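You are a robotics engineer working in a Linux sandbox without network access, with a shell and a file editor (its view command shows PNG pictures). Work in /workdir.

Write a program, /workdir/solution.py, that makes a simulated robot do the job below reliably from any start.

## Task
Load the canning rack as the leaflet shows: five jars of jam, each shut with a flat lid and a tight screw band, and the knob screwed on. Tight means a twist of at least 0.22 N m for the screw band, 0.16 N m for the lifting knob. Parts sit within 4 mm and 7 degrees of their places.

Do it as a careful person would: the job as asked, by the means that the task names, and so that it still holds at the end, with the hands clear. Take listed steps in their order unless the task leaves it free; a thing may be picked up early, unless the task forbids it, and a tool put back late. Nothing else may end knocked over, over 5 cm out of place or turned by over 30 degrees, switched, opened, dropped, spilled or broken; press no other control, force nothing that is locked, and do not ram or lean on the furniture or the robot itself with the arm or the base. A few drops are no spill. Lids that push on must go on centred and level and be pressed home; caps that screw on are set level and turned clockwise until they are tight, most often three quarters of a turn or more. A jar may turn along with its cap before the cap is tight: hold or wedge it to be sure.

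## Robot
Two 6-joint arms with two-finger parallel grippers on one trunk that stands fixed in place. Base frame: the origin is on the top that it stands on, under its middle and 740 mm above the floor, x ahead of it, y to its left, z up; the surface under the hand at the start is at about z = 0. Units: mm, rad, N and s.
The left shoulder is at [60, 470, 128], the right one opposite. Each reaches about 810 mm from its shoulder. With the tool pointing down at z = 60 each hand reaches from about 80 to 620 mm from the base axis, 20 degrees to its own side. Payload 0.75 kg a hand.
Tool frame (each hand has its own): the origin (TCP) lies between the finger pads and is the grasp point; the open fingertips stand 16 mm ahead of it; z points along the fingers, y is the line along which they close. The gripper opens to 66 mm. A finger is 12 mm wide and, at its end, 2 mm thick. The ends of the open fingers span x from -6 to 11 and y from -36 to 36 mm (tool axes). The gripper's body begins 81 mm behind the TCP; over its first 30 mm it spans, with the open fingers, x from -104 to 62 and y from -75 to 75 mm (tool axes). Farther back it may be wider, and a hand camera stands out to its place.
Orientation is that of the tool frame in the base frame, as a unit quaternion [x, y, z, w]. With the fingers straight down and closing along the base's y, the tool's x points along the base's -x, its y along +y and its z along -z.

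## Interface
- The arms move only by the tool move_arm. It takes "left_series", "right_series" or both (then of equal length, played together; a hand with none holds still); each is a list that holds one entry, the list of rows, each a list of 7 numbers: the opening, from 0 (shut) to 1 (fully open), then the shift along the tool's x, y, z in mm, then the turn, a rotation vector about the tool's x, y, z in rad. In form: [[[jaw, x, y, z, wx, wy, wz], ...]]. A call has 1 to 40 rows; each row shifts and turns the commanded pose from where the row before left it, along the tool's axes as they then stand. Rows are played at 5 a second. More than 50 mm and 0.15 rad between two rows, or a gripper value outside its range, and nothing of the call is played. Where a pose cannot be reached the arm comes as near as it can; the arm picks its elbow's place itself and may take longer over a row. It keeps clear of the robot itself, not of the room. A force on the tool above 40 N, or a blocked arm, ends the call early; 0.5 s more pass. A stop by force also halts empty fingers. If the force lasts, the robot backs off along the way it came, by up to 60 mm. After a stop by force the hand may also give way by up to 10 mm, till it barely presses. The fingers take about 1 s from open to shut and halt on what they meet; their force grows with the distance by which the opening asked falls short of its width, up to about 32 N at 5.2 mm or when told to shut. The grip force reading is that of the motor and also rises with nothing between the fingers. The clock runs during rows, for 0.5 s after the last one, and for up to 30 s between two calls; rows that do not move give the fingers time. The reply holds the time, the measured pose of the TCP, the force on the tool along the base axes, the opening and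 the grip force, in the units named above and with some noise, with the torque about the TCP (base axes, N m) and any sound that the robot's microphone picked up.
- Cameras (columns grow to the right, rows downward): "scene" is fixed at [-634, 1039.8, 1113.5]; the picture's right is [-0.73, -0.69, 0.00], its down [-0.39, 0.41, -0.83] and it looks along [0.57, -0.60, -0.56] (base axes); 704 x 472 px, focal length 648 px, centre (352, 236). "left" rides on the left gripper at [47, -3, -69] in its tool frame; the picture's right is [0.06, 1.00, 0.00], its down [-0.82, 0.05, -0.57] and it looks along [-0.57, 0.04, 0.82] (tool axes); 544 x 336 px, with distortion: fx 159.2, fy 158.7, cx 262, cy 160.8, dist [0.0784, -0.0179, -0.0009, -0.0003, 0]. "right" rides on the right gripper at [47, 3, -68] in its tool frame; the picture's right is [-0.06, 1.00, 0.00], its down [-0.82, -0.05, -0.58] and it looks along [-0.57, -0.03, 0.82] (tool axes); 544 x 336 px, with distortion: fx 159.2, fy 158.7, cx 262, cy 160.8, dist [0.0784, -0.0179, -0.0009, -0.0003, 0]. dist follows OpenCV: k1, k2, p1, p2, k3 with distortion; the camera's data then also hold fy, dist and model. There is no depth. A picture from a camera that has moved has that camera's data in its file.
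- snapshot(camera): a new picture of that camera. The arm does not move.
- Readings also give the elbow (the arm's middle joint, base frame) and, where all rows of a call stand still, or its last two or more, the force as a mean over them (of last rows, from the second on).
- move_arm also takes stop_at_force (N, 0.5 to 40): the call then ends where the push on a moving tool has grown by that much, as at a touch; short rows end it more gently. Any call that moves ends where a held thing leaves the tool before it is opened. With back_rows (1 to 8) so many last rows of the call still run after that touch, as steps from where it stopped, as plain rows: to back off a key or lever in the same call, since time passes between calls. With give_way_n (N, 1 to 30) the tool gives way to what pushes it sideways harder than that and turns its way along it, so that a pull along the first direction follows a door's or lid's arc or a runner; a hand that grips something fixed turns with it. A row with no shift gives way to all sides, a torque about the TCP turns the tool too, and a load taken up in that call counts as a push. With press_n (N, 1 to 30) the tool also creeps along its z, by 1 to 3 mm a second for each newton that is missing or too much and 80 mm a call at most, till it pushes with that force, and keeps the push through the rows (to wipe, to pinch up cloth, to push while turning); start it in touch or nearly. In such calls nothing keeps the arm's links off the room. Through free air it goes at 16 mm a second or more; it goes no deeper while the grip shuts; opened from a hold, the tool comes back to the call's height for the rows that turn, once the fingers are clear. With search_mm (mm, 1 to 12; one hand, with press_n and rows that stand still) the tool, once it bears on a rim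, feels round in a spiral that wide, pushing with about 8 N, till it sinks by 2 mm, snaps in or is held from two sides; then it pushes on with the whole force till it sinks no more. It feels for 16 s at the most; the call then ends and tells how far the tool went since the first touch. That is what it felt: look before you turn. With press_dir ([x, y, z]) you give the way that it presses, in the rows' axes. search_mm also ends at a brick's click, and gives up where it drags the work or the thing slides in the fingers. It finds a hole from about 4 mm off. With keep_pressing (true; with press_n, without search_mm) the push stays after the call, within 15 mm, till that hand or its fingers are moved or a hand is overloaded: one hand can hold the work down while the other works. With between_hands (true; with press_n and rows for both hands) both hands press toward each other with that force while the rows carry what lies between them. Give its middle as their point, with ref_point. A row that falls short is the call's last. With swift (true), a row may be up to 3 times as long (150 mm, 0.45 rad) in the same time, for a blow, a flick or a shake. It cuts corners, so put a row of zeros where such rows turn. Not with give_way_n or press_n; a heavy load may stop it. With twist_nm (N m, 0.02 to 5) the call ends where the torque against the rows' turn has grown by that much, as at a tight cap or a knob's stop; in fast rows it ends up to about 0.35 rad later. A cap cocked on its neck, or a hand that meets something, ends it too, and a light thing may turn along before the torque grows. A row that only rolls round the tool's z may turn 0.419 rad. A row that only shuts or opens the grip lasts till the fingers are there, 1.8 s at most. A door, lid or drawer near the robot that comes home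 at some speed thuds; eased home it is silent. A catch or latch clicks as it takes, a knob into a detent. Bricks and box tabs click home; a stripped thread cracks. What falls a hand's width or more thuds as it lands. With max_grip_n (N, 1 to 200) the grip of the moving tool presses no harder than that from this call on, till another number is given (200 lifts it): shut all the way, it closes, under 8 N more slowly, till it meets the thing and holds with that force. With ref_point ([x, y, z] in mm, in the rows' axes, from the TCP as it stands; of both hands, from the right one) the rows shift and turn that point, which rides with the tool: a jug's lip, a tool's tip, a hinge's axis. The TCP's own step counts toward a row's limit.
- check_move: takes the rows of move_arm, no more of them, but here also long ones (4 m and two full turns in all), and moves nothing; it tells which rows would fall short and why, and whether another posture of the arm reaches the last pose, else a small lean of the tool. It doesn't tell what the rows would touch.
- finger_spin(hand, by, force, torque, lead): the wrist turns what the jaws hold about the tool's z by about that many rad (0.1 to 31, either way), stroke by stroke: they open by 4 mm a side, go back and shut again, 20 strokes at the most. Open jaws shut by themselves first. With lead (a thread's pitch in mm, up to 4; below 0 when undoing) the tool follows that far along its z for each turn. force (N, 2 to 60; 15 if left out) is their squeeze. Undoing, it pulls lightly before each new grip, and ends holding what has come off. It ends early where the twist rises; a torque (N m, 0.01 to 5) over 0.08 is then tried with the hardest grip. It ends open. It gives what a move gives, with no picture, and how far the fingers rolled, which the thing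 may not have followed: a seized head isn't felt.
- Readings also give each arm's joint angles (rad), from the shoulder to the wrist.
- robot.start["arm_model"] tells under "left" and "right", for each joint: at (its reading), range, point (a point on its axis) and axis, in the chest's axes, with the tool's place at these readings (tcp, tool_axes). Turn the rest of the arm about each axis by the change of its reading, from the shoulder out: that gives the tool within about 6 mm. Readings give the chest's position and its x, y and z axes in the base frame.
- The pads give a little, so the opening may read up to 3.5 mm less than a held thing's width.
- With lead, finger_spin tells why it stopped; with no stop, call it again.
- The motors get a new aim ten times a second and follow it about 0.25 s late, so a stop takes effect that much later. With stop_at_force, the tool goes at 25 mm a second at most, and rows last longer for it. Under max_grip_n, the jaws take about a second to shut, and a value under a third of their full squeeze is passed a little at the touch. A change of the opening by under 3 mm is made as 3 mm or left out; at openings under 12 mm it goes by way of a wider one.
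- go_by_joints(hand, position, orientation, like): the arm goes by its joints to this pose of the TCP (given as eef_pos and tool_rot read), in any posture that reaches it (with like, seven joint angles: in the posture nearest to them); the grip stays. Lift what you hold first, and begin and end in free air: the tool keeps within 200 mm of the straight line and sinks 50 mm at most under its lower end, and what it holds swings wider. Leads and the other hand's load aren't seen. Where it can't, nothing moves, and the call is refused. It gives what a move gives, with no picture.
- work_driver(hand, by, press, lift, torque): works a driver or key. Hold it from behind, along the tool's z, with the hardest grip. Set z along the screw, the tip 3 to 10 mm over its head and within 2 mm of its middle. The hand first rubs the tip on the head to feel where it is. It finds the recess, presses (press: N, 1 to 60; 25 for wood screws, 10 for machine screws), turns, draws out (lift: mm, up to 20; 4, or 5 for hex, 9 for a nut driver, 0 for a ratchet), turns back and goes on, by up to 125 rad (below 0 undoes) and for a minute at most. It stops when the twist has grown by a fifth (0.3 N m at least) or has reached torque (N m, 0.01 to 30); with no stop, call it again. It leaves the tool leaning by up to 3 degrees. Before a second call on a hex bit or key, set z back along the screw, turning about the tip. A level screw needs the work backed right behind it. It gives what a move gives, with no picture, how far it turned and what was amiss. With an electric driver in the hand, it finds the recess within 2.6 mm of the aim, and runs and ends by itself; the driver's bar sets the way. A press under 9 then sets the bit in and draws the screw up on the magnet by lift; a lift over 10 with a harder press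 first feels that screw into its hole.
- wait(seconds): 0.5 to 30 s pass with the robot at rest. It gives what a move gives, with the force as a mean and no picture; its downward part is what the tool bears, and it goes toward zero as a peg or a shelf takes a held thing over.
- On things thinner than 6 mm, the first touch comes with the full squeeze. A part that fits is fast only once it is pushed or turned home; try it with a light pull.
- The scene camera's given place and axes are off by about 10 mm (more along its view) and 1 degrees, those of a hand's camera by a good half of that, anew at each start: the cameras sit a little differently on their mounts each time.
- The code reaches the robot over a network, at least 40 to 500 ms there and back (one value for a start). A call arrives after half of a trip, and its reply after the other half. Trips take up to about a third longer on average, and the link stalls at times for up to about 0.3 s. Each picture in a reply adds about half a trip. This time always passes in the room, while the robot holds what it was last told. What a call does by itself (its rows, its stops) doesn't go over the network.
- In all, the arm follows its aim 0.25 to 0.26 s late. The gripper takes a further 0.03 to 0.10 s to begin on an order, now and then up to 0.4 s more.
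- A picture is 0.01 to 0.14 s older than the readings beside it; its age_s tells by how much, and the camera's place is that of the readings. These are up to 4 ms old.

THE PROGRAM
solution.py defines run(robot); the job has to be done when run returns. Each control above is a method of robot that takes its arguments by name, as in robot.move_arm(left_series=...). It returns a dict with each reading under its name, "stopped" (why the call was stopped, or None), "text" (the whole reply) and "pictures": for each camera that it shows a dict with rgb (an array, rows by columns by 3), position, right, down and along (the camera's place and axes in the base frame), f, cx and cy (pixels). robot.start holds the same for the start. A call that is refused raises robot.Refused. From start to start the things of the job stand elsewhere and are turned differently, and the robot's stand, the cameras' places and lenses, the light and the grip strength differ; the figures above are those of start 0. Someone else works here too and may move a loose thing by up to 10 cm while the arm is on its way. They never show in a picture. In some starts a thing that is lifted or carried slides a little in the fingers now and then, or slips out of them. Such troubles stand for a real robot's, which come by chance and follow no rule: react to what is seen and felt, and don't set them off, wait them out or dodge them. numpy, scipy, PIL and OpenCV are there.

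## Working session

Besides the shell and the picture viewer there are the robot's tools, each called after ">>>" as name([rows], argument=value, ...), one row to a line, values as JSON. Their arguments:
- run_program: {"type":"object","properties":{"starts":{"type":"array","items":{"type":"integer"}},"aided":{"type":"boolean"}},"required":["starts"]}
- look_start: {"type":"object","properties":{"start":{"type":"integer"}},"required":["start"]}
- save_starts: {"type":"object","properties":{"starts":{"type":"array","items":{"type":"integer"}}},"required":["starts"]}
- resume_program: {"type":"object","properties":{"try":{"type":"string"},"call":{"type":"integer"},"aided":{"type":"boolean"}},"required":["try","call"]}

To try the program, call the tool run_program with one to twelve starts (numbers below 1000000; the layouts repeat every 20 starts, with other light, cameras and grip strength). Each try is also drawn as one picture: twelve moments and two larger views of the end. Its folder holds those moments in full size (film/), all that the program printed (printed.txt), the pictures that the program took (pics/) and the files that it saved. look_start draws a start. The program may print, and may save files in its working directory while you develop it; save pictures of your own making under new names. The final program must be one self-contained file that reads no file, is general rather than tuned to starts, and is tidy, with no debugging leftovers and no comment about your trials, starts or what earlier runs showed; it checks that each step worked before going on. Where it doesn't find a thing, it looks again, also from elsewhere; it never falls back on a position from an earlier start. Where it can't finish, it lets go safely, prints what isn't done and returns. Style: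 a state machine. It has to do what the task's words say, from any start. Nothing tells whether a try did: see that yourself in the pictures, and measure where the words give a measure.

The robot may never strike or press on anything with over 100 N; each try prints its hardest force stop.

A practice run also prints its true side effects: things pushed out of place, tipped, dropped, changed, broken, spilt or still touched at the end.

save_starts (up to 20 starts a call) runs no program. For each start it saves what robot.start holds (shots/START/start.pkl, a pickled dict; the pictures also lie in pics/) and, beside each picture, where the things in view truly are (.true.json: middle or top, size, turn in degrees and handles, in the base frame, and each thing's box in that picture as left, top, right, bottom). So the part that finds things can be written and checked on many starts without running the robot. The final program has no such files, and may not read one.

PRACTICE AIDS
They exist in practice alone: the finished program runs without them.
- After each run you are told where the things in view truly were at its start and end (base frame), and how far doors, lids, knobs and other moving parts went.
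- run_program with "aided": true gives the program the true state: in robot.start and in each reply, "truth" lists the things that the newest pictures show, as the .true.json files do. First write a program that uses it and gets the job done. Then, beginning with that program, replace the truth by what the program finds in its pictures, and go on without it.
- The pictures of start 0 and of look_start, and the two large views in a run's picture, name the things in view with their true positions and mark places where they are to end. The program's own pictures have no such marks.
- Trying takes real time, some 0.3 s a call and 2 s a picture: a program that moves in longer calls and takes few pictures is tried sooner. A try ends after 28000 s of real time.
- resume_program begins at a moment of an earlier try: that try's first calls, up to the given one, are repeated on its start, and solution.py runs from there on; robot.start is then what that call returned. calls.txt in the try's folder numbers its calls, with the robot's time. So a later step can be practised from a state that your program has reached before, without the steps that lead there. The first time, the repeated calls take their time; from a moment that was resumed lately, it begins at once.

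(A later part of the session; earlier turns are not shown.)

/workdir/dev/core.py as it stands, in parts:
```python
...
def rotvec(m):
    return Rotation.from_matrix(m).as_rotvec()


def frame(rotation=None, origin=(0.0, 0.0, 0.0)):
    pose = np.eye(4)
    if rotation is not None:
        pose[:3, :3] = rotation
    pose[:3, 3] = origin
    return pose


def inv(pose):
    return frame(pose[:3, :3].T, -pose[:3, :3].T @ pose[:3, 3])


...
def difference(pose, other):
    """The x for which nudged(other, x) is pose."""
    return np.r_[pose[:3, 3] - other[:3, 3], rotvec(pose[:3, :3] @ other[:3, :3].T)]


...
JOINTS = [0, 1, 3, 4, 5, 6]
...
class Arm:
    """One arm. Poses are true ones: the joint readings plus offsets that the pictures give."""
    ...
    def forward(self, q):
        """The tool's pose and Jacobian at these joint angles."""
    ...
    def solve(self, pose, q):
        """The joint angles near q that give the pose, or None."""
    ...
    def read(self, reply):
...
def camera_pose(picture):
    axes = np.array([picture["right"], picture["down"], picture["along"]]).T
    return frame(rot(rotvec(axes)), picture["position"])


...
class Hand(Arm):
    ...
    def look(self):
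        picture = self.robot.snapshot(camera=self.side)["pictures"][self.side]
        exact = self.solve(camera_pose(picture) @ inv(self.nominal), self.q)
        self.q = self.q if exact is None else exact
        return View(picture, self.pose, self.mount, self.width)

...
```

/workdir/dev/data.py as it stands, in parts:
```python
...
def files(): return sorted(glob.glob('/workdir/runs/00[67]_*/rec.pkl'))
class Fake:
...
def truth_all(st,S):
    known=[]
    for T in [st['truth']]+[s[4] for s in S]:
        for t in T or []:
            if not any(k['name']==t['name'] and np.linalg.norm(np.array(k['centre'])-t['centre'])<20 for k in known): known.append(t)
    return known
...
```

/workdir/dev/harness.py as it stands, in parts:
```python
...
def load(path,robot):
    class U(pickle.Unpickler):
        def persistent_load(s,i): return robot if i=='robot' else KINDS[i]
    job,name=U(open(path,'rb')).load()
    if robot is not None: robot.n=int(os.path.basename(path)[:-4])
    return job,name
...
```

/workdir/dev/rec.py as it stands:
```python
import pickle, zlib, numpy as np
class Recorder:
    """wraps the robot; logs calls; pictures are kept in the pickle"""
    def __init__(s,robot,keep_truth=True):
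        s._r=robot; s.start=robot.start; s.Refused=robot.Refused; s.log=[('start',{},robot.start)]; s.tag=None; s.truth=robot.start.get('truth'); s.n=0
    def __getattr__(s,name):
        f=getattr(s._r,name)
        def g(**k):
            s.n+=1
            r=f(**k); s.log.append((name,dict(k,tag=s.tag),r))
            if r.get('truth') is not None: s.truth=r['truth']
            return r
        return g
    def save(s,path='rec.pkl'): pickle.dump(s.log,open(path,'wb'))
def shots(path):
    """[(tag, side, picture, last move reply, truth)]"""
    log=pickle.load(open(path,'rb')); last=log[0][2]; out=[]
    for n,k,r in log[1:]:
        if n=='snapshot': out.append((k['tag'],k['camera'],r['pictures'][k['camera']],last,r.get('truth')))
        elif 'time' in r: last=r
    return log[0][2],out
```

```bash
cd /workdir/dev; cat bias.py lagdata.py data.py sheet.py; ls ../runs; df -h /workdir | tail -1
```

```text
import sys; sys.path.insert(0,'/workdir/dev')
from data import *
import harness
NAME={'jar':'canning jar','lid':'flat lid','band':'screw band','knob':'lifting knob'}; HALF={'jar':33,'lid':2.5,'band':7.7,'knob':13}
for d in sys.argv[1:]:
    log=pickle.load(open(d+'/rec.pkl','rb')); cks=sorted(glob.glob(d+'/ck/*.pkl'),key=lambda f:int(os.path.basename(f)[:-4]))
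    for f,g in zip(cks,cks[1:]):
        job,name=harness.load(f,None)
        if name!='place': continue
        a,b=int(os.path.basename(f)[:-4]),int(os.path.basename(g)[:-4]); end=harness.load(g,None)[0]; h=job.hand; k=job.kind; E=[]; J=[]
        rim=end.rim(end.slots[job.slots.index(job.slot)] if job.slot in job.slots else end.post,h)
        for n,kk,r in log[a+1:b+1]:
            if n!='move_arm' or r[h.side+'_width']>60 or r[h.side+'_width']<20: continue
            h.read(r); c=apply(h.pose@h.held,-HALF[k.name]*UP)
            if np.linalg.norm(c[:2]-rim[:2,3])>6 or c[2]+HALF[k.name]-rim[2,3]-HANDLING[k].rest<HANDLING[k].entry+1: continue
            T=[t['centre'] for t in r['truth'] if t['name']==NAME[k.name]]
            if not T: continue
            t=min(T,key=lambda t:np.linalg.norm(t-c)); E.append(t-c)
            T=[t['centre'] for t in r['truth'] if t['name']=='canning jar']
            J.append(min(T,key=lambda t:np.linalg.norm(t[:2]-rim[:2,3]))+33*UP-rim[:3,3])
            if len(E)>=5: break
        if E and k is not JAR:
            e=np.mean(E,0)-J[0]; print(d[-2:],k.name,a,'thing',np.mean(E,0),'rim',J[0],'bias in tool',e@h.pose[:3,:3],'held',h.held[:3,3],len(E))
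import sys; sys.path.insert(0,'/workdir/dev')
from data import *
def lagdata(f,side):
    """per move call: (call, tag, aim before, aim, q before, q, nrows, ok)"""
    log=pickle.load(open(f,'rb')); st=log[0][2]; a=Arm(Fake(st),side); cmd=None; out=[]; aim=None
    cmd=a.forward(a.aim)[0]; aim=a.aim.copy(); t0=0
    for i,(n,k,r) in enumerate(log[1:],1):
        if n=='go_by_joints' and k['hand']==side:
            cmd=frame(Rotation.from_quat(k['orientation']).as_matrix(),k['position']); a.read(r); aim=a.solve(cmd,np.delete(k['like'],2))
        if n!='move_arm': continue
        q0=a.q.copy(); a.read(r)
        if side+'_series' not in k: continue
        aim0=aim.copy(); prev=aim.copy(); way=np.zeros(6)
        for row in k[side+'_series'][0]:
            cmd=cmd@frame(rot(row[4:]),row[1:4]); s=a.solve(cmd,aim)
            if s is not None: way=np.where(np.abs(s-aim)>3e-4,np.sign(s-aim),way); aim=s
        ok=not r['stopped']
        out.append(dict(i=i,tag=k['tag'],aim0=aim0,aim=aim.copy(),q0=q0,q=a.q.copy(),n=len(k[side+'_series'][0]),ok=ok,way=way,t=r['time'],model=a.lag(a.q),pos=a.pose[:3,3],F=r[side+'_contact_force']))
        if not ok: break
    return out,a
if __name__=='__main__':
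    D,a=lagdata(sys.argv[1],sys.argv[2]); np.set_printoptions(precision=1,suppress=True,linewidth=220,formatter={'float':lambda v:'%6.1f'%v})
    for d in D:
        if int(sys.argv[3])<=d['i']<=int(sys.argv[4]): print(d['i'],d['tag'][:5],'n%2d'%d['n'],'daim',np.clip((d['aim']-d['aim0'])*1e3,-999,999)[:5],'dq',np.clip((d['q']-d['q0'])*1e3,-999,999)[:5],'lag',((d['aim']-d['q'])*1e3)[:5],d['pos'])
    print(D[-1]['i'],D[-1]['model']*1e3)
import sys,glob,pickle,os,types; sys.path.insert(0,'/workdir/dev')
from core import *
from rec import shots
from sheet import sheet
np.set_printoptions(precision=2,suppress=True,linewidth=200)
def files(): return sorted(glob.glob('/workdir/runs/00[67]_*/rec.pkl'))
class Fake:
    def __init__(s,start): s.start=start
def nominal(st,h):
    a=Arm(Fake(st),h); return inv(a.tool)@camera_pose(st['pictures'][h])
def truth_all(st,S):
    known=[]
    for T in [st['truth']]+[s[4] for s in S]:
        for t in T or []:
            if not any(k['name']==t['name'] and np.linalg.norm(np.array(k['centre'])-t['centre'])<20 for k in known): known.append(t)
    return known
def views(f):
    M=pickle.load(open('/workdir/dev/mounts.pkl','rb')); st,S=shots(f); out=[]
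    arms={h:Arm(Fake(st),h) for h in('left','right')}; nom={h:nominal(st,h) for h in arms}
    for tag,h,pic,r,T in [('start',h,st['pictures'][h],st,None) for h in arms]+S:
        a=arms[h]; a.read(r); tool=camera_pose(pic)@inv(nom[h]); v=View(pic,tool,M[f,h],r[h+'_width'])
        v.q=a.solve(tool,a.q); v.tag=tag; v.side=h; v.arm=a; v.read=tool; v.raw=pic['rgb']; out.append(v)
    return out,truth_all(st,S)
def cviews(f):
    V,T=views(f); x=pickle.load(open('/workdir/dev/offsets.pkl','rb'))[f]
    for v in V: v.tool=v.arm.forward(v.q+(x[:6] if v.side=='left' else x[6:12]))[0]
    t=[t for t in T if t['name']=='canning rack'][0]
    r0=frame(rot(UP*np.radians(t['yaw'])),[*t['centre'][:2],0]); r=nudged(r0,np.r_[x[12:14],0,0,0,x[14]]); W=r@inv(r0)
    for t in T+[v.tag[1] for v in V if not isinstance(v.tag,str)]: t['c']=apply(W,t['centre'])
    return V,T,r
def circle(r,z,n=90,c=(0,0)): a=np.linspace(0,2*np.pi,n); return np.stack([c[0]+r*np.cos(a),c[1]+r*np.sin(a),0*a+z],1)
def crop(v,centre,half,zoom,lines=(),gamma=.8,dots=()):
    c=np.round(v.project(np.array(centre,float))).astype(int); M=np.array([[zoom,0,zoom*(half-c[0])+zoom/2-.5],[0,zoom,zoom*(half-c[1])+zoom/2-.5]],float)
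    im=cv2.warpAffine((255*(v.raw/255.)**gamma).astype('u1'),M,(int(2*half*zoom),)*2,flags=cv2.INTER_CUBIC)
    for k,uv in enumerate(lines):
        for p in (uv@M[:,:2].T+M[:,2]).round().astype(int): cv2.circle(im,tuple(int(t) for t in p),1 if zoom>5 else 0,[(0,255,0),(0,255,255),(255,255,0),(255,0,255),(80,80,255),(255,255,255)][k%6],-1)
    return im
import cv2, numpy as np
def sheet(ims,path,cols=3,scale=1.0,labels=None,flip=True):
    out=[]
    for i,im in enumerate(ims):
        im=np.ascontiguousarray(im[::-1,::-1] if flip else im)
        if scale!=1: im=cv2.resize(im,None,fx=scale,fy=scale,interpolation=cv2.INTER_CUBIC if scale>1 else cv2.INTER_AREA)
        if im.ndim==2: im=np.dstack([im]*3)
        im=np.ascontiguousarray(im[:,:,::-1])
        cv2.putText(im,str(labels[i] if labels else i),(5,18),0,0.55,(0,255,255),1)
        out.append(im)
    H=max(o.shape[0] for o in out); W=max(o.shape[1] for o in out)
    out=[np.pad(o,((0,H-o.shape[0]),(0,W-o.shape[1]),(0,0))) for o in out]
    while len(out)%cols: out.append(np.zeros_like(out[0]))
    cv2.imwrite(path,np.vstack([np.hstack(out[i:i+cols]) for i in range(0,len(out),cols)]))
002_start0
003_start0
003_start3
004_start0
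004_start3
005_start0
006_start20
006_start21
006_start22
006_start23
006_start24
006_start25
006_start26
006_start27
006_start28
006_start29
007_start30
007_start31
007_start32
007_start33
007_start34
007_start35
007_start36
007_start37
007_start38
007_start39
008_start3
009_start3
010_start3
011_start3
012_start3
013_start3
014_start3
015_start3
016_start42
016_start43
016_start47
016_start51
016_start54
/dev/vda        252G  2.9G   79G   4% /
```

```bash
cd /workdir/dev; cat > nomtest.py <<'E'
from data import *
for d in sys.argv[1:]:
    log=pickle.load(open(d+'/rec.pkl','rb')); st=log[0][2]
    for side in ('left','right'):
        a=Arm(Fake(st),side); nom=inv(a.tool)@camera_pose(st['pictures'][side])
        told=lambda r: frame(Rotation.from_quat(r[side+'_tool_rot']).as_matrix(), r[side+'_eef_pos'])
        print(d[-2:],side,'tool vs told',difference(a.tool,told(st))*[1,1,1,1e3,1e3,1e3],'fk(q) vs told',difference(a.forward(np.array(st[side+'_joint angles'])[JOINTS])[0],told(st))*[1,1,1,1e3,1e3,1e3])
        nom2=inv(told(st))@camera_pose(st['pictures'][side])
        last=st; E=[];E2=[];Q=[]
        for n,k,r in log[1:]:
            if n=='snapshot':
                if k['camera']==side:
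                    c=camera_pose(r['pictures'][side]); 
                    a.read(last); rp=a.forward(a.q)[0]
                    D=inv(rp)@c@inv(nom); E.append(np.r_[D[:3,3],rotvec(D[:3,:3])*1e3])
                    D=inv(told(last))@c@inv(nom2); E2.append(np.r_[D[:3,3],rotvec(D[:3,:3])*1e3]); Q.append(a.q)
            elif 'time' in r: last=r
        E=np.array(E);E2=np.array(E2)
        print('   read  ',np.median(E,0),E.std(0),len(E)); print('   told  ',np.median(E2,0),E2.std(0))
        print('   first',E2[:4].round(1).tolist())
E
python3 nomtest.py ../runs/016_start43 ../runs/016_start47 ../runs/016_start54
```

```text
43 left tool vs told [ 0.2  -0.2   0.1  -1.9  -0.4   0.56] fk(q) vs told [ 0.14 -0.24  0.06 -2.33 -0.95 -0.23]
   read   [ 0.86 -1.23  0.09  1.02 -1.17 -0.08] [0.41 0.68 0.21 0.5  0.86 0.61] 79
   told   [ 0.91 -0.99  0.24 -0.82 -0.51  0.38] [0.37 0.63 0.21 0.93 1.13 0.7 ]
   first [[-0.0, -0.0, 0.1, -0.2, 0.0, 0.3], [-0.0, -0.0, 0.1, -0.1, -0.2, 0.3], [-0.0, -0.0, 0.1, -0.1, -0.2, 0.3], [1.1, -1.0, -0.0, -1.7, 1.1, 0.9]]
43 right tool vs told [ 0.2  -0.4   0.1  -0.2   0.55 -0.05] fk(q) vs told [ 0.06 -0.21  0.29  0.56 -0.03  0.24]
   read   [-0.75 -0.09  0.02 -1.15 -0.69  0.65] [0.51 0.34 0.18 0.78 1.11 0.58] 50
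   told   [-0.49  0.29  0.11 -1.53 -1.66  0.25] [0.49 0.32 0.17 0.94 1.41 0.82]
   first [[0.1, -0.1, 0.0, -0.0, -0.0, 0.4], [-0.0, 0.0, 0.1, -0.5, -0.3, 0.4], [0.0, 0.1, 0.1, 0.7, 1.2, 0.3], [-0.7, 0.4, -0.1, -1.5, -1.6, 0.3]]
47 left tool vs told [ 0.   -0.1  -0.3  -0.5   0.15  0.2 ] fk(q) vs told [-0.34 -0.15 -0.27 -0.4   0.24 -1.09]
   read   [ 0.98  0.02  0.31  0.02  0.23 -0.06] [0.78 0.23 0.17 0.67 0.32 0.34] 8
   told   [ 0.99  0.15  0.1  -0.02 -0.12  0.4 ] [0.69 0.18 0.14 0.43 0.41 0.57]
   first [[-0.0, 0.1, 0.1, -0.2, 0.0, 0.4], [-0.0, 0.1, 0.1, -0.2, 0.0, 0.4], [-0.0, -0.0, 0.1, -0.2, -0.0, 0.4], [1.2, 0.4, 0.2, 0.2, -0.2, 0.3]]
47 right tool vs told [-0.1  -0.1  -0.3  -1.11  1.24 -0.7 ] fk(q) vs told [-0.21 -0.24 -0.37 -1.36  2.18 -1.54]
   read   [-0.06 -0.41  0.25  0.12 -0.01  0.26] [0.35 0.37 0.17 0.55 0.51 0.49] 66
   told   [-0.06 -0.31  0.01 -0.83 -1.42 -0.09] [0.35 0.36 0.17 0.82 0.83 0.81]
   first [[0.1, -0.1, 0.0, -0.0, 0.0, 0.4], [-0.0, -0.0, -0.0, -1.7, -0.6, 0.5], [0.0, 0.0, 0.1, -1.5, -1.0, 0.5], [-1.2, -0.6, -0.0, -0.7, -1.8, -2.3]]
54 left tool vs told [0.2  0.   0.1  1.2  1.4  0.25] fk(q) vs told [ 0.52  0.25 -0.18  1.82  0.99  1.88]
   read   [ 0.58 -0.32 -0.03  0.21 -0.33  0.37] [0.43 0.23 0.19 0.44 0.5  0.46] 18
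   told   [ 0.74 -0.31  0.13  1.65 -1.87  0.4 ] [0.46 0.25 0.21 0.73 0.79 0.85]
   first [[0.0, -0.3, 0.2, -0.3, -1.0, 0.2], [-0.2, -0.1, 0.3, 1.5, -0.0, 0.5], [-0.1, -0.1, 0.3, 0.9, -1.0, 0.5], [0.7, -0.2, 0.1, 2.6, -2.0, 2.1]]
54 right tool vs told [ 0.   -0.1  -0.1   0.64  1.29 -1.96] fk(q) vs told [-0.27 -0.11 -0.16  0.21  1.82 -1.82]
   read   [-0.39 -0.21  0.16 -0.55  0.16  0.51] [0.23 0.18 0.2  0.59 0.53 0.62] 77
   told   [-0.43 -0.12  0.09 -0.04 -1.2  -1.41] [0.24 0.2  0.2  0.93 0.91 0.89]
   first [[0.0, -0.1, 0.0, -0.0, 0.0, 0.4], [-0.0, -0.0, -0.0, -0.2, -0.1, -1.6], [-0.0, 0.1, -0.0, 1.5, -0.1, -1.5], [-0.5, -0.2, -0.0, 1.2, -1.3, -1.1]]
```

```bash
cd /workdir/dev; cat > nomtest2.py <<'E'
from data import *
d,side=sys.argv[1:3]
log=pickle.load(open(d+'/rec.pkl','rb')); st=log[0][2]
a=Arm(Fake(st),side); nom=inv(a.tool)@camera_pose(st['pictures'][side])
last=st
for i,(n,k,r) in enumerate(log[1:],1):
    if n=='snapshot':
        if k['camera']==side:
            c=camera_pose(r['pictures'][side]); 
            a.read(last); rp=a.forward(a.q)[0]
            e=a.solve(c@inv(nom),a.q)
            D=inv(rp)@c@inv(nom); print(i,k['tag'][:6],'tool',D[:3,3].round(1),'base',difference(c@inv(nom),rp)[:3].round(1),'dq',((e-a.q)*1e3).round(1),'q',a.q.round(2),'w%.0f'%a.width, [k for k in r if k not in('pictures','truth','text')] if i<3 else '')
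    elif 'time' in r: last=r
E
python3 nomtest2.py ../runs/016_start43 left | head -60
```

```text
7 fit_ca tool [-0.2 -0.2 -0. ] base [ 0.2 -0.2  0. ] dq [-0.2  0.9 -1.4  0.2  0.3  0.2] q [ 0.9   0.23  1.19 -0.    1.73  0.89] w66 
9 fit_ca tool [-0.2 -0.2 -0.1] base [ 0.2 -0.2  0.1] dq [-0.2  1.  -1.6  0.1  0.4  0.2] q [ 0.9   0.23  1.19 -0.    1.73  0.89] w40 
11 fit_ca tool [-0.2 -0.2 -0.1] base [ 0.2 -0.2  0.1] dq [-0.2  1.1 -1.9  0.2  0.7  0.3] q [ 0.9   0.23  1.19 -0.    1.73  0.89] w20 
15 fit_ar tool [ 1.1 -1.1 -0. ] base [-1.5  0.4 -0.1] dq [ 2.5 -4.6  7.  -0.1 -3.5  2.1] q [1.08 0.21 1.31 0.   1.48 0.  ] w66 
17 fit_ar tool [ 0.8 -0.3 -0. ] base [-0.9 -0.1 -0.2] dq [ 1.9 -2.3  5.  -1.3 -3.2  2. ] q [ 1.17  0.58  0.94 -0.23  1.42  0.87] w66 
19 fit_ar tool [ 1. -2.  0.] base [-1.9  1.2 -0.3] dq [  0.3 -10.4  19.2   2.7  -9.   -2.2] q [ 0.86  0.58  0.94  0.23  1.43 -0.87] w66 
21 fit_ar tool [ 1.1 -1.  -0.3] base [-1.4  0.5 -0.2] dq [ 1.7 -6.6 12.   0.  -7.1  1.3] q [ 1.02  0.49  1.02 -0.    1.23 -0.  ] w66 
23 fit_ar tool [ 0.9 -1.   0.4] base [-1.3  0.3 -0.4] dq [ 1.5 -2.8  5.7  1.4 -2.7  1.6] q [1.03 0.34 1.37 0.01 1.43 0.  ] w66 
159 sight_ tool [ 1.  -1.2  0.3] base [-1.4  0.7 -0.4] dq [  1.3 -10.6  21.3   1.7 -12.2   1.9] q [ 1.2   0.81  0.67 -0.01  1.54 -0.14] w66 
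163 sight_ tool [ 1.  -1.5  0.5] base [-1.7  0.6 -0.6] dq [ 2.4 -4.8  9.8  0.8 -5.8  2.1] q [ 1.18  0.51  1.2  -0.04  1.39 -0.13] w66 
167 sight_ tool [ 1.  -1.7  0.1] base [-2.   0.1 -0.2] dq [ 3.6 -2.2  4.1  1.1 -2.5  3.3] q [ 1.33  0.38  1.43 -0.03  1.3   0.28] w66 
171 sight_ tool [ 0.9 -1.4  0.1] base [-1.6  0.6 -0.2] dq [ 2.2 -4.9  9.2  1.4 -5.9  2.1] q [ 1.43  0.62  1.02 -0.03  1.46  0.08] w66 
175 sight_ tool [ 1.  -2.1 -0.3] base [-2.   1.2 -0.1] dq [  2.3 -10.8  20.3   1.6 -10.7   2.3] q [ 1.33  0.76  0.79  0.04  1.35 -0.35] w66 
178 find tool [-0.1 -0.   0.2] base [ 0.1 -0.  -0.2] dq [-0.   0.1  0.5 -0.4 -0.8  0.6] q [ 1.09  0.01  1.54 -0.03  1.55  1.15] w66 
180 find tool [ 0.9 -0.5  0.3] base [-0.9  0.2 -0.5] dq [ 1.3 -2.   3.8  0.8 -1.9  1.1] q [ 0.81 -0.15  2.03 -0.04  1.06  0.08] w66 
182 pick tool [ 0.7 -0.9  0.2] base [-1.1 -0.2 -0.3] dq [ 2.2 -1.5  3.3  1.1 -2.5  1.2] q [ 0.78 -0.01  2.16  0.02  0.83  0.03] w66 
187 pick tool [ 1.  -0.8  0.2] base [-1.2  0.  -0.4] dq [ 2.4 -2.   3.9 -0.  -1.9  1.6] q [ 0.8  -0.06  2.15 -0.03  0.86  0.08] w49 
198 find tool [ 0.7 -0.5  0.3] base [-0.8 -0.  -0.4] dq [ 1.2 -1.5  3.2 -0.  -1.7  0.9] q [ 0.66  0.05  1.8  -0.03  1.09  0.08] w66 
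200 pick tool [ 0.7 -0.8  0. ] base [-1.1 -0.3 -0.2] dq [ 1.8 -1.8  3.3  0.7 -1.7  1.4] q [ 0.65  0.16  1.94 -0.01  0.85  0.05] w66 
205 pick tool [ 0.9 -0.5 -0.1] base [-1.   0.1 -0. ] dq [ 1.  -3.   4.3  0.7 -2.1  1.7] q [ 0.66  0.15  1.9  -0.02  0.9   0.07] w49 
217 find tool [ 0.9 -0.5 -0. ] base [-1.   0.2 -0.2] dq [ 0.9 -3.1  5.1  0.8 -2.8  1.8] q [ 0.8   0.23  1.57 -0.03  1.15  0.08] w66 
219 pick tool [ 0.9 -0.6  0. ] base [-1.   0.2 -0.2] dq [ 1.4 -2.7  4.9 -0.1 -2.9  1.5] q [0.79 0.33 1.68 0.02 0.97 0.04] w66 
224 pick tool [ 0.8 -0.5 -0.2] base [-0.9  0.1  0.1] dq [ 0.8 -2.9  4.3  1.4 -2.4  0.6] q [ 0.81  0.29  1.68 -0.04  0.97  0.07] w49 
227 place tool [ 1.1 -1.2 -0.4] base [-1.5  0.8  0.1] dq [ 2.2 -9.3 17.  -0.1 -8.9  2. ] q [ 1.35  0.77  0.66 -0.02  1.46  0.07] w49 
236 inspec tool [ 1.  -1.2 -0.4] base [-1.4  0.7  0.1] dq [ 1.9 -7.2 13.   0.6 -7.2  2.1] q [ 1.36  0.71  0.8  -0.03  1.35  0.08] w66 
238 find tool [ 1.  -0.9 -0.1] base [-1.4  0.2 -0. ] dq [ 1.9 -3.4  4.6  1.3 -1.8  1. ] q [ 0.96  0.09  1.74 -0.04  1.18  0.08] w66 
240 pick tool [ 1.2 -0.8 -0. ] base [-1.4  0.4 -0.1] dq [ 1.9 -3.3  5.2  1.  -2.1  1.3] q [ 0.95  0.18  1.92 -0.01  0.92  0.06] w66 
250 find tool [ 0.9 -0.9  0.3] base [-1.2 -0.1 -0.4] dq [ 1.5 -2.9  5.2  1.  -2.7  1.1] q [ 0.65  0.1   1.72 -0.01  1.19 -0.14] w66 
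252 pick tool [ 0.7 -0.8 -0.1] base [-1.1 -0.1 -0. ] dq [ 1.3 -2.8  4.2  1.2 -2.1 -0.8] q [ 0.64  0.23  1.84  0.02  0.99 -0.17] w66 
257 pick tool [ 0.7 -1.1 -0.3] base [-1.3 -0.3  0.2] dq [ 2.  -3.2  4.   1.3 -1.3  1.5] q [ 0.65  0.18  1.83 -0.02  1.01 -0.14] w49 
260 place tool [ 1.1 -1.5  0.4] base [-1.7  0.7 -0.7] dq [  2.  -10.2  21.    1.1 -11.8   2.9] q [ 1.22  0.75  0.68 -0.01  1.54 -0.13] w49 
269 inspec tool [ 0.8 -1.3 -0.1] base [-1.4  0.4 -0. ] dq [ 1.5 -8.2 15.3  1.5 -8.5  2. ] q [ 1.2   0.76  0.68  0.02  1.53 -0.13] w66 
271 find tool [ 0.9 -1.   0.1] base [-1.4  0.1 -0.2] dq [ 1.9 -3.2  4.9  1.5 -2.7  0.5] q [ 0.96  0.16  1.65 -0.03  1.3   0.08] w66 
273 pick tool [ 0.9 -0.9  0.3] base [-1.3  0.1 -0.3] dq [ 1.8 -2.4  4.8  1.2 -2.9  1. ] q [ 0.91  0.25  1.79  0.05  1.05 -0.01] w66 
278 pick tool [ 0.9 -1.2 -0.2] base [-1.5 -0.   0.1] dq [ 2.7 -4.1  5.7  0.4 -4.2  3.3] q [ 0.96  0.24  1.75 -0.03  1.12  0.07] w49 
281 place tool [ 0.8 -1.6  0.1] base [-1.7  0.5 -0.2] dq [ 3.1 -5.6 10.5 -0.  -6.8  4.1] q [ 1.45  0.64  0.91 -0.05  1.56  0.08] w49 
290 inspec tool [ 0.8 -1.6  0.2] base [-1.7  0.5 -0.3] dq [ 2.6 -5.3 10.5  1.3 -6.3  2.6] q [ 1.45  0.67  0.82 -0.06  1.64  0.08] w66 
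292 find tool [ 0.6 -0.7  0.2] base [-0.9 -0.1 -0.2] dq [ 1.4 -2.   2.9  1.4 -1.6  1.5] q [ 0.82 -0.06  1.91 -0.04  1.25  0.09] w66 
294 pick tool [ 0.9 -0.6  0.4] base [-1.1  0.1 -0.4] dq [ 1.3 -1.9  4.2  1.4 -2.6  1.8] q [0.78 0.06 2.06 0.01 0.98 0.03] w66 
299 pick tool [ 0.9 -0.7  0.2] base [-1.1  0.1 -0.3] dq [ 2.1 -2.7  4.4  0.  -2.6  2.3] q [ 0.81  0.04  2.02 -0.03  1.04  0.07] w49 
302 place tool [ 0.7 -1.1  0.4] base [-1.3  0.1 -0.5] dq [ 1.7 -3.3  6.9  1.5 -4.7  2.2] q [ 1.19  0.51  1.11 -0.03  1.5   0.07] w49 
311 inspec tool [ 0.9 -1.4  0.1] base [-1.6  0.2 -0.2] dq [ 2.6 -4.4  8.   0.9 -5.1  2.5] q [ 1.19  0.51  1.1  -0.02  1.54  0.07] w66 
313 find tool [ 0.7 -1.3  0.2] base [-1.4 -0.4 -0.3] dq [ 1.8 -4.3  8.5  1.2 -4.7  1.9] q [ 0.69  0.58  0.99 -0.04  1.52 -0.13] w66 
315 pick tool [ 0.4 -2.4  0.3] base [-2.   1.5 -0.4] dq [-0.3 -8.4 16.1  1.7 -7.  -0.1] q [ 0.71  0.62  1.2  -0.01  1.29 -1.33] w66 
320 pick tool [ 0.3 -2.2  0.1] base [-1.9  1.2 -0.2] dq [-0.6 -8.7 15.8  3.1 -7.4 -1.6] q [ 0.71  0.59  1.17 -0.04  1.34 -1.31] w49 
323 place tool [ 0.8 -1.6  0.4] base [-1.7  0.3 -0.5] dq [ 2.8 -3.   6.3  1.3 -4.4  1.8] q [ 1.35  0.4   1.3  -0.04  1.42  0.08] w49 
332 inspec tool [ 1.  -1.3  0.3] base [-1.5  0.5 -0.4] dq [ 2.4 -3.9  7.4  1.2 -4.8  2.8] q [ 1.34  0.38  1.32 -0.04  1.4   0.08] w66 
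334 find tool [ 0.7 -0.8  0.1] base [-1.  -0.1 -0.2] dq [ 1.5 -3.   3.4  1.1 -1.2  1.2] q [ 0.55 -0.3   2.16  0.01  1.09 -0.16] w66 
336 pick tool [ 1.1 -0.8  0.1] base [-1.3  0.1 -0.3] dq [ 2.  -3.3  4.9  0.2 -2.4  1.2] q [ 0.57 -0.18  2.34 -0.01  0.78 -0.15] w66 
341 pick tool [ 0.9 -0.5  0.1] base [-1.   0.2 -0.3] dq [ 0.8 -2.5  3.7  1.  -1.4  0.2] q [ 0.56 -0.21  2.34  0.01  0.82 -0.17] w56 
344 place tool [ 1.  -2.  -0.2] base [-1.9  1.2 -0.1] dq [  2.3 -13.8  26.3   1.2 -14.1   2.7] q [ 1.33  0.78  0.66  0.05  1.46 -0.36] w56 
352 place tool [ 1.  -1.7 -0.1] base [-1.6  1.2 -0.1] dq [  1.6 -13.7  26.4   1.3 -14.2   1.7] q [ 1.33  0.83  0.64  0.03  1.49 -0.35] w56 
357 place tool [ 0.9 -1.6 -0.2] base [-1.5  1.1  0. ] dq [  1.6 -11.9  22.5   1.3 -12.5   1.6] q [ 1.33  0.8   0.69  0.04  1.43 -0.35] w56 
366 inspec tool [ 0.9 -2.1 -0.2] base [-2.   1.1 -0.1] dq [  2.1 -14.5  27.6   1.9 -15.5   0.9] q [ 1.31  0.78  0.65  0.09  1.44 -0.36] w66 
368 find tool [-0.2 -2.6  0.4] base [-1.9  1.8 -0.4] dq [-3.8 -6.4  9.4  2.7 -1.2 -5.3] q [ 0.42  0.06  1.79  0.03  1.3  -1.98] w66 
370 pick tool [ 0.8 -0.7  0.1] base [-1.1  0.1 -0.2] dq [ 0.4 -2.2  3.9  1.6 -1.3 -0.8] q [ 0.47  0.1   2.01 -0.    0.93 -0.35] w66 
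374 pick tool [ 1.  -1.  -0.2] base [-1.4  0.   0. ] dq [ 0.7 -4.   5.2  2.  -1.5 -0.5] q [ 0.45  0.08  2.    0.01  0.95 -0.37] w56 
377 place tool [ 1.2 -1.6  0.1] base [-1.6  1.1 -0.4] dq [  1.2 -12.1  23.5   2.  -12.4   1.2] q [ 1.2   0.74  0.72  0.02  1.5  -0.34] w56 
386 inspec tool [ 1.4 -2.  -0. ] base [-2.   1.3 -0.4] dq [  1.6 -12.5  24.2   2.7 -12.4   0.7] q [ 1.2   0.72  0.76  0.02  1.41 -0.34] w66 
388 find tool [ 0.2 -2.4  0.1] base [-1.8  1.7 -0.1] dq [-5.2 -5.   6.1  1.6  0.3 -6.8] q [ 0.1  -0.05  1.91 -0.03  1.24 -2.12] w66 Exception ignored on flushing sys.stdout:
BrokenPipeError: [Errno 32] Broken pipe
```

```bash
cd /workdir/dev
python3 - <<'E'
from data import *
import collections
for f in files():
    st,S=shots(f); T=truth_all(st,S); c=collections.Counter(t['name'] for t in T)
    k=[(t['centre'],t['tilt'],t['yaw']) for t in T if 'knob' in t['name']]
    J=np.array([t['centre'] for t in T if t['name']=='canning jar']); L=np.array([t['centre'] for t in T if t['name']=='flat lid']); B=np.array([t['centre'] for t in T if t['name']=='screw band'])
    dj=np.linalg.norm(J[:,:2]-[60,-470],axis=1); dl=np.linalg.norm(L[:,:2]-[60,470],axis=1); db=np.linalg.norm(B[:,:2]-[60,470],axis=1)
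    print(f[-10:-8],c['canning jar'],c['flat lid'],c['screw band'],'knob',k,'%.0f'%np.linalg.norm(np.array(k[0][0][:2])-[60,-470]) if k else '','jar %.0f-%.0f lid %.0f-%.0f band %.0f-%.0f'%(dj.min(),dj.max(),dl.min(),dl.max(),db.min(),db.max()),'ymin',J[:,1].min(),'ymax',max(L[:,1].max(),B[:,1].max()),[n for n in c if n not in('canning jar','flat lid','screw band','lifting knob','canning rack')])
E
```

```text
20 5 5 5 knob []  jar 271-473 lid 364-539 band 264-522 ymin -349.0 ymax 402.0 []
21 5 5 5 knob [([425.0, -329.0, 21.0], 0, -37.0)] 391 jar 229-437 lid 317-490 band 189-438 ymin -345.0 ymax 390.0 []
22 5 5 5 knob []  jar 262-460 lid 372-546 band 261-483 ymin -388.0 ymax 351.0 []
23 5 5 5 knob []  jar 252-476 lid 337-519 band 260-491 ymin -333.0 ymax 439.0 []
24 5 5 5 knob []  jar 233-432 lid 292-465 band 167-394 ymin -348.0 ymax 451.0 []
25 5 5 5 knob [([484.0, -348.0, 21.0], 0, -91.0)] 441 jar 193-470 lid 364-539 band 284-491 ymin -376.0 ymax 384.0 []
26 5 5 5 knob [([499.0, -387.0, 13.0], 0, 127.0)] 447 jar 259-445 lid 363-537 band 284-493 ymin -343.0 ymax 364.0 []
27 5 5 5 knob []  jar 175-460 lid 335-507 band 175-401 ymin -366.0 ymax 395.0 []
28 5 5 5 knob []  jar 200-464 lid 364-539 band 254-482 ymin -397.0 ymax 399.0 []
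29 5 5 5 knob [([498.0, -360.0, 21.0], 0, -76.0)] 452 jar 271-454 lid 367-542 band 191-462 ymin -369.0 ymax 399.0 []
30 5 5 5 knob [([514.0, -334.0, 13.0], 0, -54.0)] 474 jar 220-448 lid 361-538 band 244-519 ymin -346.0 ymax 392.0 []
31 5 5 5 knob [([333.0, -275.0, 21.0], 0, -83.0)] 335 jar 199-422 lid 293-469 band 193-386 ymin -353.0 ymax 403.0 ['lid board']
32 5 5 5 knob []  jar 164-396 lid 335-508 band 225-446 ymin -388.0 ymax 359.0 []
33 5 5 5 knob [([450.0, -380.0, 21.0], 0, 107.0)] 400 jar 202-460 lid 366-536 band 241-496 ymin -384.0 ymax 404.0 []
34 5 5 5 knob []  jar 176-362 lid 319-483 band 190-386 ymin -338.0 ymax 386.0 []
35 5 5 5 knob []  jar 214-406 lid 302-479 band 207-382 ymin -346.0 ymax 397.0 []
36 5 5 5 knob [([434.0, -267.0, 21.0], 0, -3.0)] 426 jar 243-432 lid 290-471 band 240-432 ymin -346.0 ymax 440.0 []
37 5 5 5 knob [([416.0, -336.0, 21.0], 0, 14.0)] 380 jar 222-470 lid 327-507 band 209-473 ymin -343.0 ymax 444.0 []
38 5 5 5 knob [([462.0, -387.0, 13.0], 0, -44.0)] 410 jar 209-412 lid 345-509 band 218-460 ymin -357.0 ymax 367.0 []
39 5 5 5 knob []  jar 174-391 lid 334-499 band 192-457 ymin -386.0 ymax 380.0 []
```

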